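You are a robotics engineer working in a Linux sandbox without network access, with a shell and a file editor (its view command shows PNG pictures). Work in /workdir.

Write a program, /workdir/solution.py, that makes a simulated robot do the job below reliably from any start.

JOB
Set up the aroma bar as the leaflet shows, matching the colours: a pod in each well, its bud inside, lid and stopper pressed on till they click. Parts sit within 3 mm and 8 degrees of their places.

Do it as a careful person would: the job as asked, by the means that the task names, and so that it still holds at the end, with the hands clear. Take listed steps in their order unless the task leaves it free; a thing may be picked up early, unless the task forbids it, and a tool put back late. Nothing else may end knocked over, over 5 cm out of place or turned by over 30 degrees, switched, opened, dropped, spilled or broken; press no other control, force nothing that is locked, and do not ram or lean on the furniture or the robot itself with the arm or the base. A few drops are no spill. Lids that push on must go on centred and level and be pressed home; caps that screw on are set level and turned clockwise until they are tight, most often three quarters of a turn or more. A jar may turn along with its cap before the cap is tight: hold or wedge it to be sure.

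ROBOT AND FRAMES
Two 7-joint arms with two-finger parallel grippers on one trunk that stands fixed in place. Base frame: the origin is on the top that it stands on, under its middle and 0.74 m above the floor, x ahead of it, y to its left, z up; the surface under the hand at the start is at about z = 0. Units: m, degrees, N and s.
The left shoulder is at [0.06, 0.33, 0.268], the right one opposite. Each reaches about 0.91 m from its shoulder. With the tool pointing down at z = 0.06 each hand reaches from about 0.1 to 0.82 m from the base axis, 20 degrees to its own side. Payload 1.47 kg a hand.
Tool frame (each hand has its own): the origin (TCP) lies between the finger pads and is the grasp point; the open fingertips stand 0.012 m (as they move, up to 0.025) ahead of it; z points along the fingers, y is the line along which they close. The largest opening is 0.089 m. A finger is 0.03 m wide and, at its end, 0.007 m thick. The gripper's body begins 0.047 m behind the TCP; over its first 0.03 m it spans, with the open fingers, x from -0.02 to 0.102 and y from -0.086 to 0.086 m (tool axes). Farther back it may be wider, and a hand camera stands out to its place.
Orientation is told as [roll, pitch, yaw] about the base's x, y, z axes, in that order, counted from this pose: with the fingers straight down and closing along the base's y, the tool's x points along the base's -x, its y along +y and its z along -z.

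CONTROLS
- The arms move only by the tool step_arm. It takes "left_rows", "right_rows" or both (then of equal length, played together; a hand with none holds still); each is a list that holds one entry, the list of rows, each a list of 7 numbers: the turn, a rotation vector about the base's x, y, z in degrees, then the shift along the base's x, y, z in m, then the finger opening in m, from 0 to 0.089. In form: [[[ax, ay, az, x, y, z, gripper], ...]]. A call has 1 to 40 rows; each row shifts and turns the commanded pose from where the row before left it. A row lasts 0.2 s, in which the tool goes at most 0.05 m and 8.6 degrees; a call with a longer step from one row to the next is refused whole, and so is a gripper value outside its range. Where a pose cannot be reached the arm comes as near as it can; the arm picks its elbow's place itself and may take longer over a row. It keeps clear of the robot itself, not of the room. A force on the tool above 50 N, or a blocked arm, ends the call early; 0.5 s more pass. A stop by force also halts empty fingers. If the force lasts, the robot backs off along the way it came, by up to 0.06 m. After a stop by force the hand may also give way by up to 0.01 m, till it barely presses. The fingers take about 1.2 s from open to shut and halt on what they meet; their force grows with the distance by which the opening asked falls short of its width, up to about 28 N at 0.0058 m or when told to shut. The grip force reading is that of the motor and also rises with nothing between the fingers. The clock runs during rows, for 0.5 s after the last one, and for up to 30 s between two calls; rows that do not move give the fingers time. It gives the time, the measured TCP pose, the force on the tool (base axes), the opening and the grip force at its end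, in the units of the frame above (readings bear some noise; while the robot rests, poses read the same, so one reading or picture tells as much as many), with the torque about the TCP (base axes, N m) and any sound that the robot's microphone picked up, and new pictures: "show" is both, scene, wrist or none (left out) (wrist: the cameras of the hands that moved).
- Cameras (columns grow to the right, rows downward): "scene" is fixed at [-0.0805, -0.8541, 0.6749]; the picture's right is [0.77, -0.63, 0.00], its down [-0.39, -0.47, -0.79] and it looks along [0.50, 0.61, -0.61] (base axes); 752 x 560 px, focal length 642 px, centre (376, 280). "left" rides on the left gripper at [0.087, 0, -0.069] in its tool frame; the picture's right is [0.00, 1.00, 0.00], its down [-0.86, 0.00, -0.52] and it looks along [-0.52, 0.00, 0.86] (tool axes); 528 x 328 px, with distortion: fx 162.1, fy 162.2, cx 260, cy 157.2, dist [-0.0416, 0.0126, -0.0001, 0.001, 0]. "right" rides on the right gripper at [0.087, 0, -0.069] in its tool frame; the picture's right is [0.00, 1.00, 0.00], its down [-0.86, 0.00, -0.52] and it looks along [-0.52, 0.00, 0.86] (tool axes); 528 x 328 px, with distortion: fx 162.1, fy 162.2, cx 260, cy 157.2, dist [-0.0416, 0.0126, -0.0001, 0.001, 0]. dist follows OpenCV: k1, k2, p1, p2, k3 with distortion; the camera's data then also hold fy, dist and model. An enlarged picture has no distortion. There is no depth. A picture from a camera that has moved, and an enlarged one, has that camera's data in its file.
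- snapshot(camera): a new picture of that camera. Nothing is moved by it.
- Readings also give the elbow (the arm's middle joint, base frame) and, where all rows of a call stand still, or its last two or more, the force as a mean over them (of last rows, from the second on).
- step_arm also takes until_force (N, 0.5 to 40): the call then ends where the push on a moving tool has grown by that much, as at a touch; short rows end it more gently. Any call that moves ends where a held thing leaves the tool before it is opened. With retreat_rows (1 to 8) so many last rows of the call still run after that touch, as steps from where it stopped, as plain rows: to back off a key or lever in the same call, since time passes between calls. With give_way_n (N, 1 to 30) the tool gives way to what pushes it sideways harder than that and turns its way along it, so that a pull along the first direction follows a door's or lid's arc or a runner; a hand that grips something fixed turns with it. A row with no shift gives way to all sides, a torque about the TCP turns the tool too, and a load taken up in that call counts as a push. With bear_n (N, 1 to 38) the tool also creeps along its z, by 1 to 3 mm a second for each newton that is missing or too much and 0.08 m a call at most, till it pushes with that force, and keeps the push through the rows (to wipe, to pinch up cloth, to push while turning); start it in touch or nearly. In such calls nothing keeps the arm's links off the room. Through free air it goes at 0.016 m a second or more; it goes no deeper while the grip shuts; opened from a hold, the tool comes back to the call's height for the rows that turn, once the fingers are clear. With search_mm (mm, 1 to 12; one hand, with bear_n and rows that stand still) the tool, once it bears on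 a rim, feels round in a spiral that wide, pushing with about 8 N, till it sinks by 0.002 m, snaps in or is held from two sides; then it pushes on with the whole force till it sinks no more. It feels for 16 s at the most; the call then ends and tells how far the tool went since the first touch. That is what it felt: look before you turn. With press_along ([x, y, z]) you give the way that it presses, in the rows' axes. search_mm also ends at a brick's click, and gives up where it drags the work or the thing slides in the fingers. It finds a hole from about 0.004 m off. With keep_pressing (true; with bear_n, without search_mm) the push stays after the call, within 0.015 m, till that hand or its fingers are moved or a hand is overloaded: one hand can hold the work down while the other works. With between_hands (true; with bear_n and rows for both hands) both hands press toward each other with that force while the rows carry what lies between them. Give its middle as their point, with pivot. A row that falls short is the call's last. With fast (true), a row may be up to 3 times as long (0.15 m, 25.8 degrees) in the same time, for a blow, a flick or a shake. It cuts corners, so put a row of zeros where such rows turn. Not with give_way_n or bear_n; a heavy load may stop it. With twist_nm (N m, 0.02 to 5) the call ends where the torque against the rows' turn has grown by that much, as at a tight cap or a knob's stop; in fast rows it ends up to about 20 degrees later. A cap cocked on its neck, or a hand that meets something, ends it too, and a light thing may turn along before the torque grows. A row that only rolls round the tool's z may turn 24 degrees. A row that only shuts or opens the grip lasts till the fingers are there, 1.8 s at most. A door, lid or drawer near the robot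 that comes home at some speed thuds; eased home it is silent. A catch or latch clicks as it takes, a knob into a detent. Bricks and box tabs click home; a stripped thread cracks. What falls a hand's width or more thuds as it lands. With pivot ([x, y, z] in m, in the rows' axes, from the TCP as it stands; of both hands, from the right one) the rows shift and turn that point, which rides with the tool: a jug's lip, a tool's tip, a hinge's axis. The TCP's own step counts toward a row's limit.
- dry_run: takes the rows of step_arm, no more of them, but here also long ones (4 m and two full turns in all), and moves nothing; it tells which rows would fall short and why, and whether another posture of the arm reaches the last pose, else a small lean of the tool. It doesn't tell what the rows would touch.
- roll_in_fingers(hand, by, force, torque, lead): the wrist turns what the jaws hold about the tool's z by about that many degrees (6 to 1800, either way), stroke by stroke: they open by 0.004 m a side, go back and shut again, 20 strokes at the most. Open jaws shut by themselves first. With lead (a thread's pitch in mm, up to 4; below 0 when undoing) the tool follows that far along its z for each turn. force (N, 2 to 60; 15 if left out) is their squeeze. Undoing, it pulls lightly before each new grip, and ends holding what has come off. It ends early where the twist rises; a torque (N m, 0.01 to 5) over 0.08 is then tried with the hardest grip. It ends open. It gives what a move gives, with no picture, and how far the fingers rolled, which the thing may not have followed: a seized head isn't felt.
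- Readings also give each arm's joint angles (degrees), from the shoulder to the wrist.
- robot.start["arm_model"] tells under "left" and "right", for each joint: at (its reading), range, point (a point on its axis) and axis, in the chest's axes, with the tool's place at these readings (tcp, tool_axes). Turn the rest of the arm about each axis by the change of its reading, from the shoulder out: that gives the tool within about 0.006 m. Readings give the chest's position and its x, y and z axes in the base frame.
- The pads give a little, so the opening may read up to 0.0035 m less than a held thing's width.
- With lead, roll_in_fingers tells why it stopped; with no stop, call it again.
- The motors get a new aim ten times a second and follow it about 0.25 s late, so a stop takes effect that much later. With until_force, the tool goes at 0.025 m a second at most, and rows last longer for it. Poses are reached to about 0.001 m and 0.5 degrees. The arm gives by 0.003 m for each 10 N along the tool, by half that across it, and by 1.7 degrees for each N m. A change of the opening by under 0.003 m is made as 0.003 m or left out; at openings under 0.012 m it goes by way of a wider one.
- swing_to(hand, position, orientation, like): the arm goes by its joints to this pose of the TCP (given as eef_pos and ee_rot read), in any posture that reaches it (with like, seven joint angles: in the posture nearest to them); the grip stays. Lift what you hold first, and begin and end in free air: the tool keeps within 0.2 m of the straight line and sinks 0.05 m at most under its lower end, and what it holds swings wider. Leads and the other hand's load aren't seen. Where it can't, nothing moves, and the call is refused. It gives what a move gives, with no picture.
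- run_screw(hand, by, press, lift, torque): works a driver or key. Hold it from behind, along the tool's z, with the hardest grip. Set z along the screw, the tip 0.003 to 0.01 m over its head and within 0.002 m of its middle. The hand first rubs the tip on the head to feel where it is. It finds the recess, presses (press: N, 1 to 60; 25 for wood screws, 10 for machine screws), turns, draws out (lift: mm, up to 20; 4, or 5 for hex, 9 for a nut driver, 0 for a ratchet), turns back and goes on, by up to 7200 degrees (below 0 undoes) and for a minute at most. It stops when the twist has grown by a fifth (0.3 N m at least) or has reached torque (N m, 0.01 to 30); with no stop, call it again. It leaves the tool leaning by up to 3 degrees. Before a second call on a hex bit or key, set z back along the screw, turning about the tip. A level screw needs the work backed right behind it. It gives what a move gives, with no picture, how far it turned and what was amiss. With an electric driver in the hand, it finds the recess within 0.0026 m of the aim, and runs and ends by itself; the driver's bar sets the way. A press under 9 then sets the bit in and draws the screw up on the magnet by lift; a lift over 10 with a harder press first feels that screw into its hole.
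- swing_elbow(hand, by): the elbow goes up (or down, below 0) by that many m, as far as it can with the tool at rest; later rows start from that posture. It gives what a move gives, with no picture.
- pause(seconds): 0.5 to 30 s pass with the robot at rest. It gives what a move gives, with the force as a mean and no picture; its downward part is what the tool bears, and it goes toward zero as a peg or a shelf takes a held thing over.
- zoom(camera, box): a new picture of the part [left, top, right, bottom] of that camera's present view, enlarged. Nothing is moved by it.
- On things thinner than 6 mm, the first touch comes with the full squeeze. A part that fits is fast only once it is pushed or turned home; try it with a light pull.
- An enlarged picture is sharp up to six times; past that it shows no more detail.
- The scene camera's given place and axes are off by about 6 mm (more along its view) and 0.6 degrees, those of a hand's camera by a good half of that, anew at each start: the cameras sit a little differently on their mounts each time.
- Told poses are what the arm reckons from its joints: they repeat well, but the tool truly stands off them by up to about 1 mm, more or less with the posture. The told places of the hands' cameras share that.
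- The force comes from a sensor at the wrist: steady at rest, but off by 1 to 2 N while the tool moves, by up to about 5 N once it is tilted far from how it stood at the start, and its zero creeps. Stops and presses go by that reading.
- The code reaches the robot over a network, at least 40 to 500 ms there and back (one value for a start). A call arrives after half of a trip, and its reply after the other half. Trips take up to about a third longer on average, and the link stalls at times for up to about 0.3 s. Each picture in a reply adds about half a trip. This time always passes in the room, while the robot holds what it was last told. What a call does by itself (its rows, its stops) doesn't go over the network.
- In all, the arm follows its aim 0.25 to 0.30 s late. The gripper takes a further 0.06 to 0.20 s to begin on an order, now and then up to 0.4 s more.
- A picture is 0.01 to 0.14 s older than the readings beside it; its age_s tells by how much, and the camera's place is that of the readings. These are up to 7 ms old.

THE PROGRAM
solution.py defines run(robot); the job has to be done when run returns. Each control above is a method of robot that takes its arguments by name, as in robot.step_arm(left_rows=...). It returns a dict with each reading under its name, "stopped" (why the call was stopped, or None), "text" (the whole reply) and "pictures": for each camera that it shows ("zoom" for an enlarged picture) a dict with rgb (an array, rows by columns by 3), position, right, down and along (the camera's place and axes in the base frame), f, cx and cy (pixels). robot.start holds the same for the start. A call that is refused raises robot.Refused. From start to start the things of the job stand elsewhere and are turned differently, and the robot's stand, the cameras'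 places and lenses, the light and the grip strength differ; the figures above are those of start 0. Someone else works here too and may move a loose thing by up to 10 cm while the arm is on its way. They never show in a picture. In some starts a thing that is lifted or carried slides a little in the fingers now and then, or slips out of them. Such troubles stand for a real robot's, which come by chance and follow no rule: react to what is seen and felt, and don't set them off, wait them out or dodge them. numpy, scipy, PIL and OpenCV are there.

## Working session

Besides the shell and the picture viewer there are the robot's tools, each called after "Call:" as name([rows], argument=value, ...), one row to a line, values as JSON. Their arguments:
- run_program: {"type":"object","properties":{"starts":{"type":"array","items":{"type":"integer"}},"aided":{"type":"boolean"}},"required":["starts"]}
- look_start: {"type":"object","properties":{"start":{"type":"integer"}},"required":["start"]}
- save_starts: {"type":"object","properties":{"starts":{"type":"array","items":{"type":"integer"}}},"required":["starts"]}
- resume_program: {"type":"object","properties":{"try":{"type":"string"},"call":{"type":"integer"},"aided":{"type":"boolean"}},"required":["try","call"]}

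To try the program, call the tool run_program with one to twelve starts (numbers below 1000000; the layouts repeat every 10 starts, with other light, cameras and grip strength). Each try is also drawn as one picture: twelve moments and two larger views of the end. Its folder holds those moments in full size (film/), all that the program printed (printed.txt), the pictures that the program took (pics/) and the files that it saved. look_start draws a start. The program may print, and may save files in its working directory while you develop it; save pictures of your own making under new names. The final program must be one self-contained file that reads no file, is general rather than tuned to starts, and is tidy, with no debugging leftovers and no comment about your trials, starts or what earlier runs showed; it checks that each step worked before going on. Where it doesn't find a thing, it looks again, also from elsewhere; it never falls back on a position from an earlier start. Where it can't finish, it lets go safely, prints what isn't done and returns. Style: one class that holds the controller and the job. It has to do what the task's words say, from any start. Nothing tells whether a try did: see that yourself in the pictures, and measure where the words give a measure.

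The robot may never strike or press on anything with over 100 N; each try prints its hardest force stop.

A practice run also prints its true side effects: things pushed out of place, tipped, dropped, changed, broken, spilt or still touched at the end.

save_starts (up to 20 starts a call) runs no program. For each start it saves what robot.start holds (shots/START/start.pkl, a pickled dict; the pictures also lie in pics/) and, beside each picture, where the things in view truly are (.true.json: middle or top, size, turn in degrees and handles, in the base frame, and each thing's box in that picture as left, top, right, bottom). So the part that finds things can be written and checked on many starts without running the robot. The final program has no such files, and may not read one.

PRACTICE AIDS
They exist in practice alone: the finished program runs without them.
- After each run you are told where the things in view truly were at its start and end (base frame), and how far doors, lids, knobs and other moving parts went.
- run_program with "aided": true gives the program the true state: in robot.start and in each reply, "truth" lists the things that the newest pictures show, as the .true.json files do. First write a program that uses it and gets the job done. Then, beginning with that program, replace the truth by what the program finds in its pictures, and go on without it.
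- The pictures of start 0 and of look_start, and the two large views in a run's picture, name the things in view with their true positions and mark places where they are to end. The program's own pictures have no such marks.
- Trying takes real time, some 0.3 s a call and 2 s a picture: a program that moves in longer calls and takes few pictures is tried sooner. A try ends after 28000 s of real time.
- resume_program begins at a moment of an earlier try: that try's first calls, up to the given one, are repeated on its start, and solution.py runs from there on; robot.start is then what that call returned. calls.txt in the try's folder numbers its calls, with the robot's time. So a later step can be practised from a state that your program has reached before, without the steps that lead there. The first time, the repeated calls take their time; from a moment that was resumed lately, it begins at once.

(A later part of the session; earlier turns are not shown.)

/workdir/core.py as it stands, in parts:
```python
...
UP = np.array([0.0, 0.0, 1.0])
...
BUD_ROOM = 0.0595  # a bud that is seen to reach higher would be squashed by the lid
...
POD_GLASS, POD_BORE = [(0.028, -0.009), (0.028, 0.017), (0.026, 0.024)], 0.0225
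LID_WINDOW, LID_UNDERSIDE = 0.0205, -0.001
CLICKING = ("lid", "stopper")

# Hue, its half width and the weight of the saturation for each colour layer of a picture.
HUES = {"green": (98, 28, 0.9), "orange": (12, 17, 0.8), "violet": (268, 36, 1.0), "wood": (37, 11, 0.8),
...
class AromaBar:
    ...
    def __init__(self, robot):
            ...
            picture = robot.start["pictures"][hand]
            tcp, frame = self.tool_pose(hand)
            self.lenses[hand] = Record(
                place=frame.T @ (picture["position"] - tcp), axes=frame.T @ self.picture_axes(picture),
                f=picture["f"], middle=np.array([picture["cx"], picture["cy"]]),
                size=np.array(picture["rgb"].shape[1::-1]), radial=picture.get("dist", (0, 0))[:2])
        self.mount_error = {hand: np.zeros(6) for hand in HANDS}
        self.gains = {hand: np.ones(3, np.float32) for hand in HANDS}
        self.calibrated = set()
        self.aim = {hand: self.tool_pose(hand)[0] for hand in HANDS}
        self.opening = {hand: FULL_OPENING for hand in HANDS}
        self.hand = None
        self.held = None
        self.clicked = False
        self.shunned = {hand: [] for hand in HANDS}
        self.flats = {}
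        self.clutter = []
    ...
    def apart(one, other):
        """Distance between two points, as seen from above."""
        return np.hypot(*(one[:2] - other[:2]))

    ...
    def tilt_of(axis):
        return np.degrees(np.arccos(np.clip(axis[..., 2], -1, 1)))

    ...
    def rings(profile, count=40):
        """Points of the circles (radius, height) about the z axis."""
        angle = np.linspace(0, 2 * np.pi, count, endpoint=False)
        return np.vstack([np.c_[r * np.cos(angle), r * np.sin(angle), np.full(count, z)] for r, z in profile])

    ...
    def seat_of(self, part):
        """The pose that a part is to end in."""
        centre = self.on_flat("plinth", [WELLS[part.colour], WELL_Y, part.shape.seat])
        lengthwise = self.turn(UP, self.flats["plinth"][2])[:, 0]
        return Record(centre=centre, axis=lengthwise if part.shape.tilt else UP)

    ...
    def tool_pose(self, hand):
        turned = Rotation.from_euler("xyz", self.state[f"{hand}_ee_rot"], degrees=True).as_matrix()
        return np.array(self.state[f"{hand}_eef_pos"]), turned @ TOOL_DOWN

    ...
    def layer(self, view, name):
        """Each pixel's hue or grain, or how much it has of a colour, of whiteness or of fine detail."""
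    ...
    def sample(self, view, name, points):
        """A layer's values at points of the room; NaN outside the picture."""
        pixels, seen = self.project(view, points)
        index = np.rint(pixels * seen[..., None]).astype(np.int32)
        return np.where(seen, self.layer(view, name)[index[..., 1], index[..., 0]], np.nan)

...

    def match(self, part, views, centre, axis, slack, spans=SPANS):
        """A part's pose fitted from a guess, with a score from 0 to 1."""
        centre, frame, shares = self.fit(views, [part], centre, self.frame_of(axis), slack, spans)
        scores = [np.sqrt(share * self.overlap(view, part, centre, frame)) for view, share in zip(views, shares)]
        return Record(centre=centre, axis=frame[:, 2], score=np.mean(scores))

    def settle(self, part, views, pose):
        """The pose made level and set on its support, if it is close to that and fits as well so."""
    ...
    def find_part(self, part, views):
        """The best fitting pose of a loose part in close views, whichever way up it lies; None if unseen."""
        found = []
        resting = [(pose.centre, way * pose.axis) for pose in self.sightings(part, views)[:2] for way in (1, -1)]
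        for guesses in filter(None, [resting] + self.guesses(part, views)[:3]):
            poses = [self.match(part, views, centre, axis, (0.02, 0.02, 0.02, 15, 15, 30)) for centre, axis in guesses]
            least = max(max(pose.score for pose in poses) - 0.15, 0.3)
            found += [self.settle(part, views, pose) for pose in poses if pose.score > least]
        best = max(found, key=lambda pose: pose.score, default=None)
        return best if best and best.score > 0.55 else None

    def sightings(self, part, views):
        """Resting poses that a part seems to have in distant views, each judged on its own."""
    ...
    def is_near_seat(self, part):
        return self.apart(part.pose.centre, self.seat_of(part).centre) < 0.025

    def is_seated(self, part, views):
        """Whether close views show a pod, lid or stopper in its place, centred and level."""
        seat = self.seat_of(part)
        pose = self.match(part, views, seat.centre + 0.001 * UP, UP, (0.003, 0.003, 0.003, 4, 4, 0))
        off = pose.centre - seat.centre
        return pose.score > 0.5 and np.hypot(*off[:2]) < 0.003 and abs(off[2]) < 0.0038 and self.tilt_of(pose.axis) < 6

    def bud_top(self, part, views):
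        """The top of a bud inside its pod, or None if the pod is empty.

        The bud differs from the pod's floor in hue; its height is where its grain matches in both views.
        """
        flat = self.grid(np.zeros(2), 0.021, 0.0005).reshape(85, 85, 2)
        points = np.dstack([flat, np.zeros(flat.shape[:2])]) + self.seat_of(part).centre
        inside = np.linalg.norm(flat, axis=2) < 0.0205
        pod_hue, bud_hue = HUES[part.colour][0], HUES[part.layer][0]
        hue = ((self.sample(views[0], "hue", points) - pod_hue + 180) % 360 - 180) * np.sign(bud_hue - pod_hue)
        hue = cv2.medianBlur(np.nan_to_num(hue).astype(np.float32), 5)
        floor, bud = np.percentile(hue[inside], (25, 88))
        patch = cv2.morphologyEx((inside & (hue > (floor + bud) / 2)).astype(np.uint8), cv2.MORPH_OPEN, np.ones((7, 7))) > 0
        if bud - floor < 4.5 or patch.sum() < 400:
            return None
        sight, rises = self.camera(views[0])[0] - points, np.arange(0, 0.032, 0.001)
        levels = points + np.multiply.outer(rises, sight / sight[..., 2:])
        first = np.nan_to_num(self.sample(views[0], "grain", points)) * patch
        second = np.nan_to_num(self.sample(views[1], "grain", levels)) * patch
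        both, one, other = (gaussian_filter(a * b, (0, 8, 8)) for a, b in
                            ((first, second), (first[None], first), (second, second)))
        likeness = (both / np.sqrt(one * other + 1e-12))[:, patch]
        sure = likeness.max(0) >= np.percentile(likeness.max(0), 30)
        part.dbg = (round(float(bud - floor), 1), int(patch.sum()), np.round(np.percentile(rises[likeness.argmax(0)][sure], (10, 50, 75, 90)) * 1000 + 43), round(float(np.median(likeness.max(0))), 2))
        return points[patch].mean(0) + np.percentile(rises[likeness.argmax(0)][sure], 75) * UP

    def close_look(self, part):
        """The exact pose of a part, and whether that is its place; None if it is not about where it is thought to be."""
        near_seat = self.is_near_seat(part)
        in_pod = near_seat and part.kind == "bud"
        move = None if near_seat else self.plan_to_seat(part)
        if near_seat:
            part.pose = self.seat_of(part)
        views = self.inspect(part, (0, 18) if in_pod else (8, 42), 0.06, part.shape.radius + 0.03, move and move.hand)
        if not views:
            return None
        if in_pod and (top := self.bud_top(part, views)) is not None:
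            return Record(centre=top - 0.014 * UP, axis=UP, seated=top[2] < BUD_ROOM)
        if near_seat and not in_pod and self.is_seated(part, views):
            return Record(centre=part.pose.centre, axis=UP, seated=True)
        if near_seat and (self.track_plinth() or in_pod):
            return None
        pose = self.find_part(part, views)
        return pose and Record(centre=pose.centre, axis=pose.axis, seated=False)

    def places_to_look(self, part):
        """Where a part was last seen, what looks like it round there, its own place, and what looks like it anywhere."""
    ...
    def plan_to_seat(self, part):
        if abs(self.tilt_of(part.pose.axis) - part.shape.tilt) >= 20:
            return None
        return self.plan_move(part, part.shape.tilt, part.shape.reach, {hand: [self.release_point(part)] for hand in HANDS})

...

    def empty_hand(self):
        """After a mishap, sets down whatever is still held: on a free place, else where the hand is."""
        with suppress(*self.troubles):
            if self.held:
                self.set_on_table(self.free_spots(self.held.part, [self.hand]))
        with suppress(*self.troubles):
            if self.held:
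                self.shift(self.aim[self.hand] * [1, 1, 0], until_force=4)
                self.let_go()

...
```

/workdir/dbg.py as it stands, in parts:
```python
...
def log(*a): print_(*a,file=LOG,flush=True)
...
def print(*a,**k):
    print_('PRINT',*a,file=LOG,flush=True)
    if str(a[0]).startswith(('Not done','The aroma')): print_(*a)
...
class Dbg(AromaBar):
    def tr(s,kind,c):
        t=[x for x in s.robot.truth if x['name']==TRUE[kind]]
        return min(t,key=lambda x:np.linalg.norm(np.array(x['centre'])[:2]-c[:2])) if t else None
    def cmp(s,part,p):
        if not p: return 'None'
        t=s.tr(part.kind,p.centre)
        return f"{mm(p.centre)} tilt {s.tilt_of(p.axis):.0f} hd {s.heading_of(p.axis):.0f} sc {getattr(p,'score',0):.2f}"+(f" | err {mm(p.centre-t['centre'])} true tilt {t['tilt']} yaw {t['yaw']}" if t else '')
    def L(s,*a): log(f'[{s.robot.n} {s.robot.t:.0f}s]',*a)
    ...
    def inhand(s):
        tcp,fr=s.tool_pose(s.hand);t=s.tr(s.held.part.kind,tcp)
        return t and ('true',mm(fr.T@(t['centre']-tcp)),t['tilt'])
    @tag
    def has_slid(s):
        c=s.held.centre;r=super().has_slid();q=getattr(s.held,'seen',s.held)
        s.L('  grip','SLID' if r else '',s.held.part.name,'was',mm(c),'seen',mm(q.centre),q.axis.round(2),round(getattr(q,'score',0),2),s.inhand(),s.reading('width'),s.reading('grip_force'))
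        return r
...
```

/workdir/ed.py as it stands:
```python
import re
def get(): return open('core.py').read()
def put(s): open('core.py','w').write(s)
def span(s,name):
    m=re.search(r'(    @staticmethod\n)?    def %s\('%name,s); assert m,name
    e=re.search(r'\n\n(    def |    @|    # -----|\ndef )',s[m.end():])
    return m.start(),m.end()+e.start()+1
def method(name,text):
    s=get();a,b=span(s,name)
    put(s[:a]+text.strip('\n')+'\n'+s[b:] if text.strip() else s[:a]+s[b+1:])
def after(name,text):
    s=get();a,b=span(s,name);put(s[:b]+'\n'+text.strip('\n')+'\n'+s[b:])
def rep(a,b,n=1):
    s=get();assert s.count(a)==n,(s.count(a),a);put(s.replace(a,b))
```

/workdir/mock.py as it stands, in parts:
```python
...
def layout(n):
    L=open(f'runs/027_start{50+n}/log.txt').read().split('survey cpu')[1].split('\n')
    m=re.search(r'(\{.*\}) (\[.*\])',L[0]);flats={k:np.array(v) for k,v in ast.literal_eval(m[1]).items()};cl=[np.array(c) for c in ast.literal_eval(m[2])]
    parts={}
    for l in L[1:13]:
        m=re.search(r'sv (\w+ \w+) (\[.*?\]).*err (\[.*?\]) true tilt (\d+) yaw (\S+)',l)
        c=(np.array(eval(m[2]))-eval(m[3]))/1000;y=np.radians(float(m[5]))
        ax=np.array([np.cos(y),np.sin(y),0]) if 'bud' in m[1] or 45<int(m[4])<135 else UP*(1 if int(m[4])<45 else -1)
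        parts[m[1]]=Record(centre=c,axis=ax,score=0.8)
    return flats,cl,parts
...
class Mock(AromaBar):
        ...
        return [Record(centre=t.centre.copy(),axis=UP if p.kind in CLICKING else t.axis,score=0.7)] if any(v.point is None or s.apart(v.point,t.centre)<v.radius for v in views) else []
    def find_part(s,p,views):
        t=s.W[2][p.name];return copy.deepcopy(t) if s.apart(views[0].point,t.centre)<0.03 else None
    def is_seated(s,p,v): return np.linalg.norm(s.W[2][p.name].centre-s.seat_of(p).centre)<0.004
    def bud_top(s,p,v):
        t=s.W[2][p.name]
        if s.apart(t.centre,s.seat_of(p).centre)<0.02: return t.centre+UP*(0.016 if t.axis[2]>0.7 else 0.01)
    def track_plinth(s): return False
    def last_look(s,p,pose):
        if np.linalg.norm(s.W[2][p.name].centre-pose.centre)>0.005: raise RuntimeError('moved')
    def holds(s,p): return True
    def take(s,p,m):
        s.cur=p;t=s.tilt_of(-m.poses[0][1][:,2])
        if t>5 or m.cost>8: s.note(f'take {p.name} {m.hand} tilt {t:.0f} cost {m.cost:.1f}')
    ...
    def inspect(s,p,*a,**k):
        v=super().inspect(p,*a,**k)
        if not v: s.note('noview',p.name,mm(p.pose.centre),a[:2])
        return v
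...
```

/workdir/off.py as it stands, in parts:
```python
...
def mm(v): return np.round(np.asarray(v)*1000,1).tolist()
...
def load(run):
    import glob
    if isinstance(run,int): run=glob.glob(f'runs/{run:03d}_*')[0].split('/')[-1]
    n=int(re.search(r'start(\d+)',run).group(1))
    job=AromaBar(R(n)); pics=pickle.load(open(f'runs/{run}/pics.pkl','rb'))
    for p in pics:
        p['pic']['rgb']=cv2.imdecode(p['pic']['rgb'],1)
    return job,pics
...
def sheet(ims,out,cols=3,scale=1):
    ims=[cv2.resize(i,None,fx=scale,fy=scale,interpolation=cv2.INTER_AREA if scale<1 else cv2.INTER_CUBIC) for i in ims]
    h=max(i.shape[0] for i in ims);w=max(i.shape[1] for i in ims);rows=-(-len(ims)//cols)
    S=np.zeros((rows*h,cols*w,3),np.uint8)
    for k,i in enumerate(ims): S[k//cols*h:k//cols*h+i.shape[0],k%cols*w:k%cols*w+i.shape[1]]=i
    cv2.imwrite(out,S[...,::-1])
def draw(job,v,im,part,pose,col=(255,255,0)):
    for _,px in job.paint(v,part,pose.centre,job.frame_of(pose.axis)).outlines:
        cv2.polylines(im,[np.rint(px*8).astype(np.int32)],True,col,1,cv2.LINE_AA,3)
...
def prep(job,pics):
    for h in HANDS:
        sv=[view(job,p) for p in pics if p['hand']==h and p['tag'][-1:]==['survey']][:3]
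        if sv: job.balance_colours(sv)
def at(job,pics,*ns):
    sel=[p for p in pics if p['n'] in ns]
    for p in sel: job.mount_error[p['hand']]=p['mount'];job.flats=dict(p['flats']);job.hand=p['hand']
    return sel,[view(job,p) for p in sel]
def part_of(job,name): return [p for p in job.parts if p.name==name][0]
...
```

```bash
cd /workdir && cat > t_ck.py <<'E'
from off import *
job,pics=load('027_start50');prep(job,pics)
sel,views=at(job,pics,495,497);print([(p['n'],p['tag']) for p in sel])
part=part_of(job,'violet stopper')
for p in job.parts: p.placed=p is not part
seat=job.seat_of(part);part.pose=seat
ims=[]
for sl in ((0.003,0.003,0.003,4,4,0),(0.005,0.005,0.005,15,15,0),(0.005,0.005,0.005,40,40,0)):
    q=job.match(part,views,seat.centre+0.001*UP,UP,sl)
    print(sl,mm(q.centre-seat.centre),job.tilt_of(q.axis),q.score)
    q=job.match(part,views,q.centre,q.axis,sl)
    print('  again',mm(q.centre-seat.centre),job.tilt_of(q.axis),q.score,job.settle(part,views,q).score)
for p,v in zip(sel,views):
    im=p['pic']['rgb'].copy();draw(job,v,im,part,q);ims.append(im)
sheet(ims,'v/o.png',2,1)
E
export OMP_NUM_THREADS=1; python3 t_ck.py
```

```text
[(495, ['install:violet stopper', 'locate:violet stopper']), (497, ['install:violet stopper', 'locate:violet stopper'])]
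(0.003, 0.003, 0.003, 4, 4, 0) [0.0, 0.2, 3.5] 6.37436919147444 0.7472328230359053
  again [0.0, 0.2, 3.8] 11.18598439066332 0.808185792607486 0.7299435005090457
(0.005, 0.005, 0.005, 15, 15, 0) [0.1, 0.1, 3.9] 18.07262259707549 0.8444138871419999
  again [0.1, 0.1, 4.0] 21.499220362439413 0.8519675023740685 0.7737450618197255
(0.005, 0.005, 0.005, 40, 40, 0) [0.1, 0.1, 4.0] 21.07147928737987 0.8505901426850486
  again [0.1, 0.0, 4.1] 22.052949181851503 0.8527361139035066 0.7747860342732288
```

View /workdir/v/o.png

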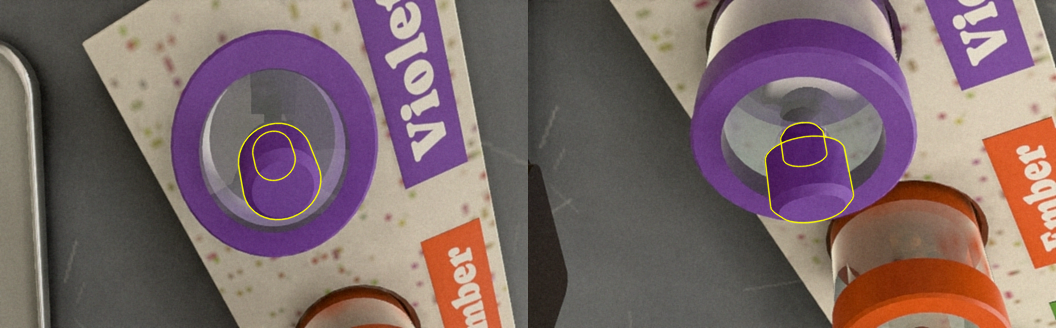

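```bash
cd /workdir && cat > t_seat.py <<'E'
from off import *
import glob,collections
res=collections.defaultdict(list)
for r in sorted(glob.glob('runs/027_*')):
    run=r.split('/')[-1];job,pics=load(run);prep(job,pics)
    for l in open(r+'/log.txt'):
        m=re.match(r'\[(\d+) \d+s\]\s+(seated|budtop) (\w+ \w+) (\S+)',l)
        if not m or m[4]=='False': continue
        n=int(m[1]);ns=[p['n'] for p in pics if p['n']<=n][-2:];sel,views=at(job,pics,*ns)
        have=part_of(job,m[3]);k=job.parts.index(have)
        for i,p in enumerate(job.parts): p.placed=i<k
        for kind in ('pod','lid','stopper'):
            part=part_of(job,have.colour+' '+kind)
            if job.parts.index(part)<k: continue
            have.placed=part is not have
            seat=job.seat_of(part)
            q=job.match(part,views,seat.centre+0.001*UP,UP,(0.004,0.004,0.004,20,20,0));o=q.centre-seat.centre
            res[have.kind,kind].append((q.score,np.hypot(*o[:2])*1000,o[2]*1000,job.tilt_of(q.axis),job.settle(part,views,q).score))
    sel=[p for p in pics if p['tag'][-1:]==['calibrate']][:4];sel,views=at(job,pics,*[p['n'] for p in sel])
    nx=[p for p in pics if p['n']>sel[-1]['n'] and p['hand']==sel[0]['hand']][0];at(job,pics,nx['n'])
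    for p in job.parts: p.placed=False
    for part in job.parts[:3]:
        seat=job.seat_of(part)
        for vs in (views[:2],views[2:]):
            if not vs: continue
            q=job.match(part,vs,seat.centre+0.001*UP,UP,(0.004,0.004,0.004,20,20,0));o=q.centre-seat.centre
            res['none','pod'].append((q.score,np.hypot(*o[:2])*1000,o[2]*1000,job.tilt_of(q.axis),job.settle(part,vs,q).score))
for k,v in res.items():
    v=np.array(v);print(k,len(v),'min',v.min(0).round(2),'med',np.median(v,0).round(2),'max',v.max(0).round(2))
E
export OMP_NUM_THREADS=1 OPENBLAS_NUM_THREADS=1; python3 t_seat.py; cut -c1-260 m1.txt
```

```text
('pod', 'pod') 29 min [ 0.53  0.19 -2.12  0.22  0.41] med [0.68 0.56 0.37 0.77 0.56] max [0.74 1.38 1.58 2.09 0.62]
('pod', 'lid') 29 min [ 0.16  0.57 -9.98  2.25  0.04] med [ 0.2   3.75 -0.02 13.95  0.15] max [ 0.28  7.82  4.43 28.25  0.23]
('pod', 'stopper') 29 min [ 0.03  0.52 -3.04  0.33  0.04] med [0.2  3.25 1.48 7.15 0.2 ] max [ 0.3   6.98 15.29 30.77  0.3 ]
('bud', 'lid') 32 min [  0.14   0.52 -12.26   0.44   0.02] med [ 0.19  2.21  0.34 10.71  0.18] max [ 0.26  7.52  6.93 31.19  0.26]
('bud', 'stopper') 32 min [ 0.2   0.51 -7.16  3.52  0.16] med [ 0.3   2.87  2.57 13.91  0.29] max [ 0.4   6.14 11.59 24.09  0.45]
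('lid', 'lid') 19 min [0.76 0.25 1.18 0.38 0.67] med [0.83 0.94 1.64 1.18 0.74] max [0.87 2.06 2.38 1.7  0.79]
('lid', 'stopper') 19 min [ 0.18  2.46 -2.1   1.59  0.06] med [0.26 3.73 1.71 7.88 0.23] max [ 0.32  6.07  3.79 43.65  0.32]
('stopper', 'stopper') 16 min [0.75 0.27 1.27 0.17 0.64] med [0.81 1.   1.72 1.54 0.71] max [0.86 1.42 2.66 6.27 0.76]
('none', 'pod') 60 min [  0.28   0.59 -21.12   0.74   0.17] med [ 0.47  3.53 -7.36 12.75  0.35] max [ 0.73 10.96  4.85 28.14  0.66]
20: ok n=309 cpu=23 
21: ok n=268 cpu=34 
```

```bash
cd /workdir && cat > t_w.py <<'E'
from off import *
ims=[]
for run in ('027_start51','027_start57'):
    job,pics=load(run);prep(job,pics)
    ns=[int(re.match(r'\[(\d+)',l)[1]) for l in open(f'runs/{run}/log.txt') if re.search(r'seated \w+ pod',l)][:2]
    for n in ns[:1] if run[-1]=='1' else ns[1:]:
        sel,views=at(job,pics,*[p['n'] for p in pics if p['n']<=n][-2:])
        ims+=[p['pic']['rgb'] for p in sel]
sheet(ims,'v/o.png',2,1)
E
export OMP_NUM_THREADS=1; python3 t_w.py
```

```text
(no output)
```

View /workdir/v/o.png

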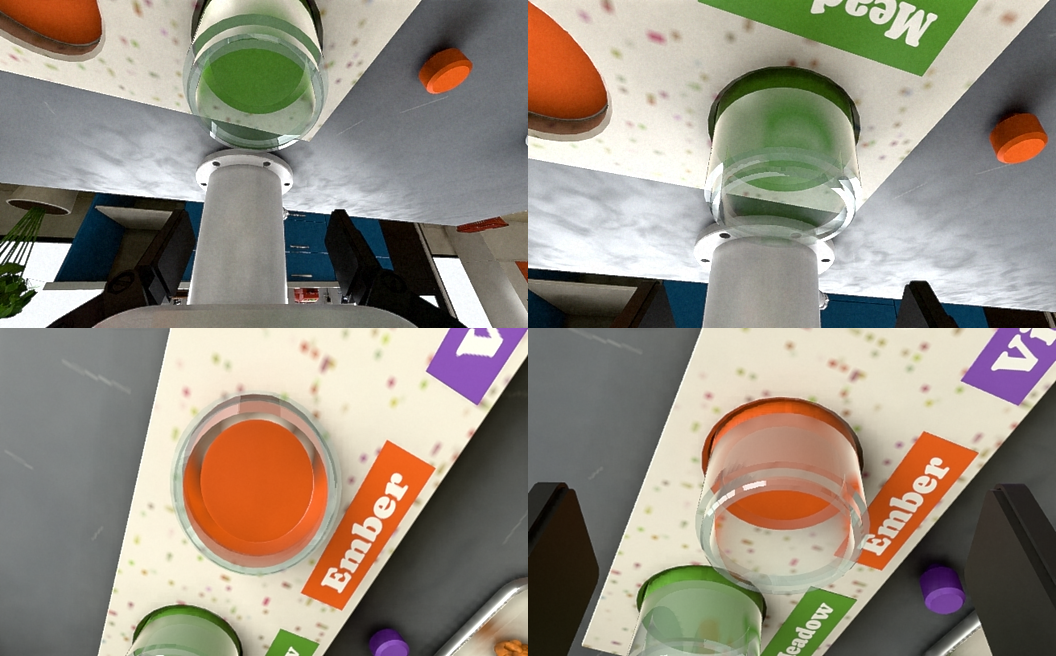

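```bash
cd /workdir && cat > t_w.py <<'E'
from off import *
import glob,collections
res=collections.defaultdict(list)
def both(job,part,views):
    seat=job.seat_of(part)
    q=job.match(part,views,seat.centre+0.001*UP,UP,(0.004,0.004,0.004,20,20,0))
    well=Record(kind='well',colour=part.colour,layer=part.layer,shape=Record(outline=[[(0.027,-0.022)]]))
    w=job.match(well,views,seat.centre,UP,(0.001,0.001,0.002,0,0,0))
    fl=seat.centre+job.rings([(0.008,-0.024),(0.016,-0.024),(0.02,-0.024)],24)
    return q.score,w.score,q.score-w.score,min(np.nanpercentile(job.sample(v,part.layer,fl),20)/np.nanmax(job.layer(v,part.layer)) for v in views)
for r in sorted(glob.glob('runs/027_*')):
    run=r.split('/')[-1];job,pics=load(run);prep(job,pics)
    for l in open(r+'/log.txt'):
        m=re.match(r'\[(\d+) \d+s\]\s+(seated) (\w+ pod) (\S+)',l)
        if not m or m[4]=='False': continue
        n=int(m[1]);ns=[p['n'] for p in pics if p['n']<=n][-2:];sel,views=at(job,pics,*ns)
        res['pod'].append(both(job,part_of(job,m[3]),views))
    sel=[p for p in pics if p['tag'][-1:]==['calibrate']][:4];sel,views=at(job,pics,*[p['n'] for p in sel])
    nx=[p for p in pics if p['n']>sel[-1]['n'] and p['hand']==sel[0]['hand']][0];at(job,pics,nx['n'])
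    for part in job.parts[:3]:
        for vs in (views[:2],views[2:]):
            if vs: res['none'].append(both(job,part,vs))
for k,v in res.items():
    v=np.array(v);print(k,len(v),'min',np.nanmin(v,0).round(2),'med',np.nanmedian(v,0).round(2),'max',np.nanmax(v,0).round(2))
E
export OMP_NUM_THREADS=1 OPENBLAS_NUM_THREADS=1; python3 t_w.py 2>&1 | grep -v Warn; cut -c1-260 m1.txt
```

```text
pod 29 min [0.53 0.37 0.1  0.01] med [0.68 0.46 0.23 0.24] max [0.74 0.55 0.34 0.47]
none 60 min [ 0.28  0.6  -0.57  0.64] med [ 0.47  0.8  -0.31  0.8 ] max [ 0.73  0.95 -0.14  0.96]
20: ok n=309 cpu=23 
21: ok n=268 cpu=34 
22: ok n=274 cpu=22 
23: ok n=269 cpu=30 
```

```bash
cd /workdir && python3 - <<'E'
from ed import *
method('is_seated','''
    def pose_at_seat(self, part, views):
        """The pose of a pod, lid or stopper that is seen at its place, and whether it is centred and level there."""
        seat = self.seat_of(part).centre
        pose = self.match(part, views, seat + 0.001 * UP, UP, (0.004, 0.004, 0.004, 20, 20, 0))
        well = Record(kind="well", colour=part.colour, layer=part.layer, shape=Record(outline=[WELL_FLOOR]))
        empty = self.match(well, views, seat, UP, (0.001, 0.001, 0.002, 0, 0, 0)).score * (part.kind == "pod")
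        pose.seated = (self.apart(pose.centre, seat) < 0.003 and abs(pose.centre[2] - seat[2]) < 0.0038
                       and part.shape.radius * np.hypot(*pose.axis[:2]) < 0.002)
        return pose if pose.score > max(empty, 0.45 if pose.seated else 0.55) else None
''')
method('close_look','''
    def close_look(self, part):
        """The exact pose of a part, and whether that is its place; None if it is not about where it is thought to be."""
        near_seat = self.is_near_seat(part)
        in_pod = near_seat and part.kind == "bud"
        move = None if near_seat else self.plan_to_seat(part)
        if near_seat:
            part.pose = self.seat_of(part)
        views = self.inspect(part, (0, 18) if in_pod else (8, 42), 0.06, part.shape.radius + 0.03, move and move.hand)
        if not views:
            return None
        if not near_seat:
            return self.find_part(part, views)
        pose = self.bud_in_pod(part, views) if in_pod else self.pose_at_seat(part, views)
        if pose and pose.seated:
            return pose
        if self.track_plinth():
            return None
        return pose if pose or in_pod else self.find_part(part, views)
''')
rep('''    def bud_top(self, part, views):
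        """The top of a bud inside its pod, or None if the pod is empty.
''','''    def bud_in_pod(self, part, views):
        """Where a bud is inside its pod, and whether it lies low enough for the lid; None if the pod is empty.
''')
s=get();i=s.index('        part.dbg =');k=s.index('\n\n',i)
put(s[:i]+'''        top = points[patch].mean(0) + np.percentile(rises[likeness.argmax(0)][sure], 75) * UP
        return Record(centre=top - 0.014 * UP, axis=UP, seated=top[2] < BUD_ROOM)'''+s[k:])
rep('''        return best if best and best.score > 0.55 else None''','''        return Record(**vars(best), seated=False) if best and best.score > 0.55 else None''')
rep('''LID_WINDOW, LID_UNDERSIDE''' + ''' = 0.0205''','''WELL_FLOOR = [(0.027, -0.022)]  # from the middle of a pod in the well
LID_WINDOW, LID_UNDERSIDE = 0.0205''')
s=open('mock.py').read()
i=s.index('    def find_part');k=s.index('    def track_plinth')
s=s[:i]+'''    def find_part(s,p,views):
        t=s.W[2][p.name];return Record(centre=t.centre.copy(),axis=t.axis,seated=False) if s.apart(views[0].point,t.centre)<0.03 else None
    def pose_at_seat(s,p,v):
        t=s.W[2][p.name]
        if np.linalg.norm(t.centre-s.seat_of(p).centre)<0.004: return Record(centre=t.centre.copy(),axis=t.axis,seated=True)
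    def bud_in_pod(s,p,v):
        t=s.W[2][p.name]
        if s.apart(t.centre,s.seat_of(p).centre)<0.02: return Record(centre=t.centre.copy(),axis=UP,seated=t.axis[2]<0.7)
'''+s[k:]
open('mock.py','w').write(s)
E
cat > t_fp.py <<'E'
from off import *
import glob,collections
res=collections.defaultdict(list)
def best(job,part,views):
    job.found=[];old=job.settle
    def st(*a): r=old(*a);job.found.append(r);return r
    job.settle=st;job.find_part(part,views);del job.settle
    return max(job.found,key=lambda p:p.score,default=None)
for r in sorted(glob.glob('runs/027_*')):
    run=r.split('/')[-1];job,pics=load(run);prep(job,pics);done=set()
    for l in open(r+'/log.txt'):
        m=re.match(r'\[(\d+) \d+s\] locate (\w+ \w+) (\[.*?\])',l)
        if not m or m[2] in done: continue
        done.add(m[2]);c=np.array(eval(m[3]))/1000
        n=int(m[1]);ns=[p['n'] for p in pics if p['n']<=n][-2:];sel,views=at(job,pics,*ns)
        have=part_of(job,m[2])
        for kind in (('pod','lid') if have.kind in('pod','lid') else ('bud','stopper')):
            q=best(job,part_of(job,have.colour+' '+kind),views)
            res[have.kind,kind].append(round(float(q.score),2) if q and job.apart(q.centre,c)<0.03 else 0)
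for k,v in res.items(): print(k,len(v),sorted(v)[:6] if k[0]==k[1] else sorted(v)[-6:])
E
export OMP_NUM_THREADS=1 OPENBLAS_NUM_THREADS=1; python3 t_fp.py 2>&1 | grep -v Warn; cut -c1-260 m1.txt
```

```text
('pod', 'pod') 29 [0.58, 0.62, 0.7, 0.72, 0.72, 0.73]
('pod', 'lid') 29 [0.41, 0.41, 0.41, 0.41, 0.43, 0.48]
('bud', 'bud') 25 [0.7, 0.72, 0.74, 0.74, 0.74, 0.75]
('bud', 'stopper') 25 [0.53, 0.53, 0.53, 0.53, 0.54, 0.54]
('lid', 'pod') 19 [0.48, 0.48, 0.5, 0.51, 0.51, 0.51]
('lid', 'lid') 19 [0.77, 0.81, 0.81, 0.82, 0.82, 0.83]
('stopper', 'bud') 18 [0.71, 0.71, 0.72, 0.72, 0.72, 0.72]
('stopper', 'stopper') 18 [0.85, 0.86, 0.87, 0.89, 0.9, 0.9]
20: ok n=309 cpu=23 
21: ok n=268 cpu=34 
22: ok n=274 cpu=22 
23: ok n=269 cpu=30 
24: ok n=263 cpu=30 
25: ok n=275 cpu=29 
26: ok n=265 cpu=19 
27: ok n=268 cpu=24 
28: ok n=266 cpu=20 
29: ok n=257 cpu=18 
30: ok n=330 cpu=24 
```

```bash
cd /workdir && python3 - <<'E'
from ed import *
method('find_part','''
    def close_fits(self, part, views):
        """The poses that a loose part may have in close views, whichever way up it lies."""
        found = []
        resting = [(pose.centre, way * pose.axis) for pose in self.sightings(part, views)[:2] for way in (1, -1)]
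        for guesses in filter(None, [resting] + self.guesses(part, views)[:3]):
            poses = [self.match(part, views, centre, axis, (0.02, 0.02, 0.02, 15, 15, 30)) for centre, axis in guesses]
            least = max(max(pose.score for pose in poses) - 0.15, 0.3)
            found += [self.settle(part, views, pose) for pose in poses if pose.score > least]
        return [Record(**vars(pose), seated=False) for pose in found if pose.score > 0.52]

    def find_part(self, part, views):
        """The best fitting pose of a loose part where its look-alike does not fit better; None if it is unseen."""
        rivals = [pose for other in self.parts if other.colour == part.colour and other.kind == LOOK_ALIKES[part.kind]
                  for pose in self.close_fits(other, views)]
        found = [pose for pose in self.close_fits(part, views) if not any(
            rival.score > pose.score and self.apart(rival.centre, pose.centre) < part.shape.radius for rival in rivals)]
        return max(found, key=lambda pose: pose.score, default=None)
''')
rep('''CLICKING = ("lid", "stopper")
''','''CLICKING = ("lid", "stopper")
LOOK_ALIKES = {"pod": "lid", "lid": "pod", "bud": "stopper", "stopper": "bud"}
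''')
s=open('dbg.py').read()
i=s.index('    @tag\n    def has_slid');k=s.index('    def match')
s=s[:i]+'''    @tag
    def last_look(s,p,pose):
        try: return super().last_look(p,pose)
        finally: q=s.lastmatch;s.L('  lastlook',p.kind,'%.2f'%q.score,mm(q.centre-pose.centre))
'''+s[k:]
i=s.index('    def is_seated');k=s.index('    def empty_hand')
s=s[:i]+'''    def pose_at_seat(s,p,*a,**k):
        q=super().pose_at_seat(p,*a,**k);c=s.seat_of(p).centre
        s.L('  seated',p.name,bool(q and q.seated),q and mm(q.centre-c),s.cmp(p,q))
        return q
    def bud_in_pod(s,p,v):
        r=super().bud_in_pod(p,v);c=s.seat_of(p).centre;t=s.tr('bud',c)
        s.L('  budtop',p.name,r is not None and mm(r.centre+0.014*UP-c*[1,1,0]),t and (mm(t['centre']-c),t['tilt'],t['foot_top_z']));return r
    def travel(s,tcp,fr):
        try: super().travel(tcp,fr)
        except s.troubles as x: s.L('  NOWAY',s.hand,mm(s.tool_pose(s.hand)[0]),mm(tcp),str(x)[:60]);raise
    def let_go(s):
        s.L('  letgo',s.inhand(),mm(s.held.centre));super().let_go()
'''+s[k:]
open('dbg.py','w').write(s)
E
cat core.py dbg.py > solution.py; cp core.py core_v4.py; python3 -c "import solution"; sleep 420; cut -c1-300 m1.txt | tail -n +11
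```

```text
30: ok n=330 cpu=24 
31: ok n=267 cpu=36 
32: ok n=268 cpu=23 
33: ok n=268 cpu=31 
34: ok n=265 cpu=31 
35: ok n=265 cpu=24 
36: ok n=263 cpu=18 
37: ok n=263 cpu=20 
38: ok n=288 cpu=28 
39: ok n=262 cpu=16 
40: ok n=310 cpu=27 
41: ok n=263 cpu=33 
42: ok n=269 cpu=24 
43: ok n=268 cpu=33 
44: ok n=260 cpu=28 
45: ok n=280 cpu=35 noway right [90.2, 135.0, 98.5] -> [138.6, 161.1, 120.2] | PRINT The green stopper: there is no clear way for the arm. | noway right [192.1, 173.7, 98.5] -> [138.6, 161.1, 120.2] | PRINT The green stopper: there is no clear way for the arm.
46: ok n=265 cpu=17 
47: FAIL n=444 cpu=99 PRINT Not done: violet lid, violet stopper.
48: ok n=280 cpu=20 
49: ok n=257 cpu=17 
50: ok n=317 cpu=28 
51: ok n=266 cpu=31 
52: ok n=287 cpu=29 
53: ok n=270 cpu=32 
54: ok n=261 cpu=27 
55: ok n=268 cpu=23 
56: ok n=266 cpu=18 
57: ok n=266 cpu=21 
58: ok n=282 cpu=22 
59: ok n=260 cpu=16 
```

```bash
cd /workdir && export OMP_NUM_THREADS=1 OPENBLAS_NUM_THREADS=1; sed -i 's/ev\[:8\]/ev[:40 if V else 6]/' mock.py; python3 mock.py "[47,45]" -v | tr '|' '\n' | grep -E "^4|violet lid|green stopper|noway" | head -24
```

```text
47: FAIL n=444 cpu=103 take green pod left tilt 10 cost 2.3 
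 table violet lid [320.0, -140.0] 
 table violet lid [320.0, -140.0] 
 table violet lid [320.0, -140.0] 
 table violet lid [320.0, -140.0] 
 table violet lid [320.0, -140.0] 
 table violet lid [320.0, -140.0] 
 table violet lid [320.0, -140.0] 
 table violet lid [320.0, -140.0] 
 table violet lid [320.0, -140.0] 
 table violet lid [320.0, -140.0] 
 table violet lid [320.0, -140.0] 
 table violet lid [320.0, -140.0] 
 table violet lid [320.0, -140.0] 
 table violet lid [320.0, -140.0] 
 table violet lid [320.0, -140.0] 
 table violet lid [320.0, -140.0] 
 PRINT Not done: violet lid, violet stopper.
45: ok n=280 cpu=36 take orange pod left tilt 20 cost 3.4 
 take violet lid right tilt 20 cost 3.9 
 noway right [90.2, 135.0, 98.5] -> [138.6, 161.1, 120.2] 
 PRINT The green stopper: there is no clear way for the arm. 
 noway right [192.1, 173.7, 98.5] -> [138.6, 161.1, 120.2] 
 PRINT The green stopper: there is no clear way for the arm. 
```

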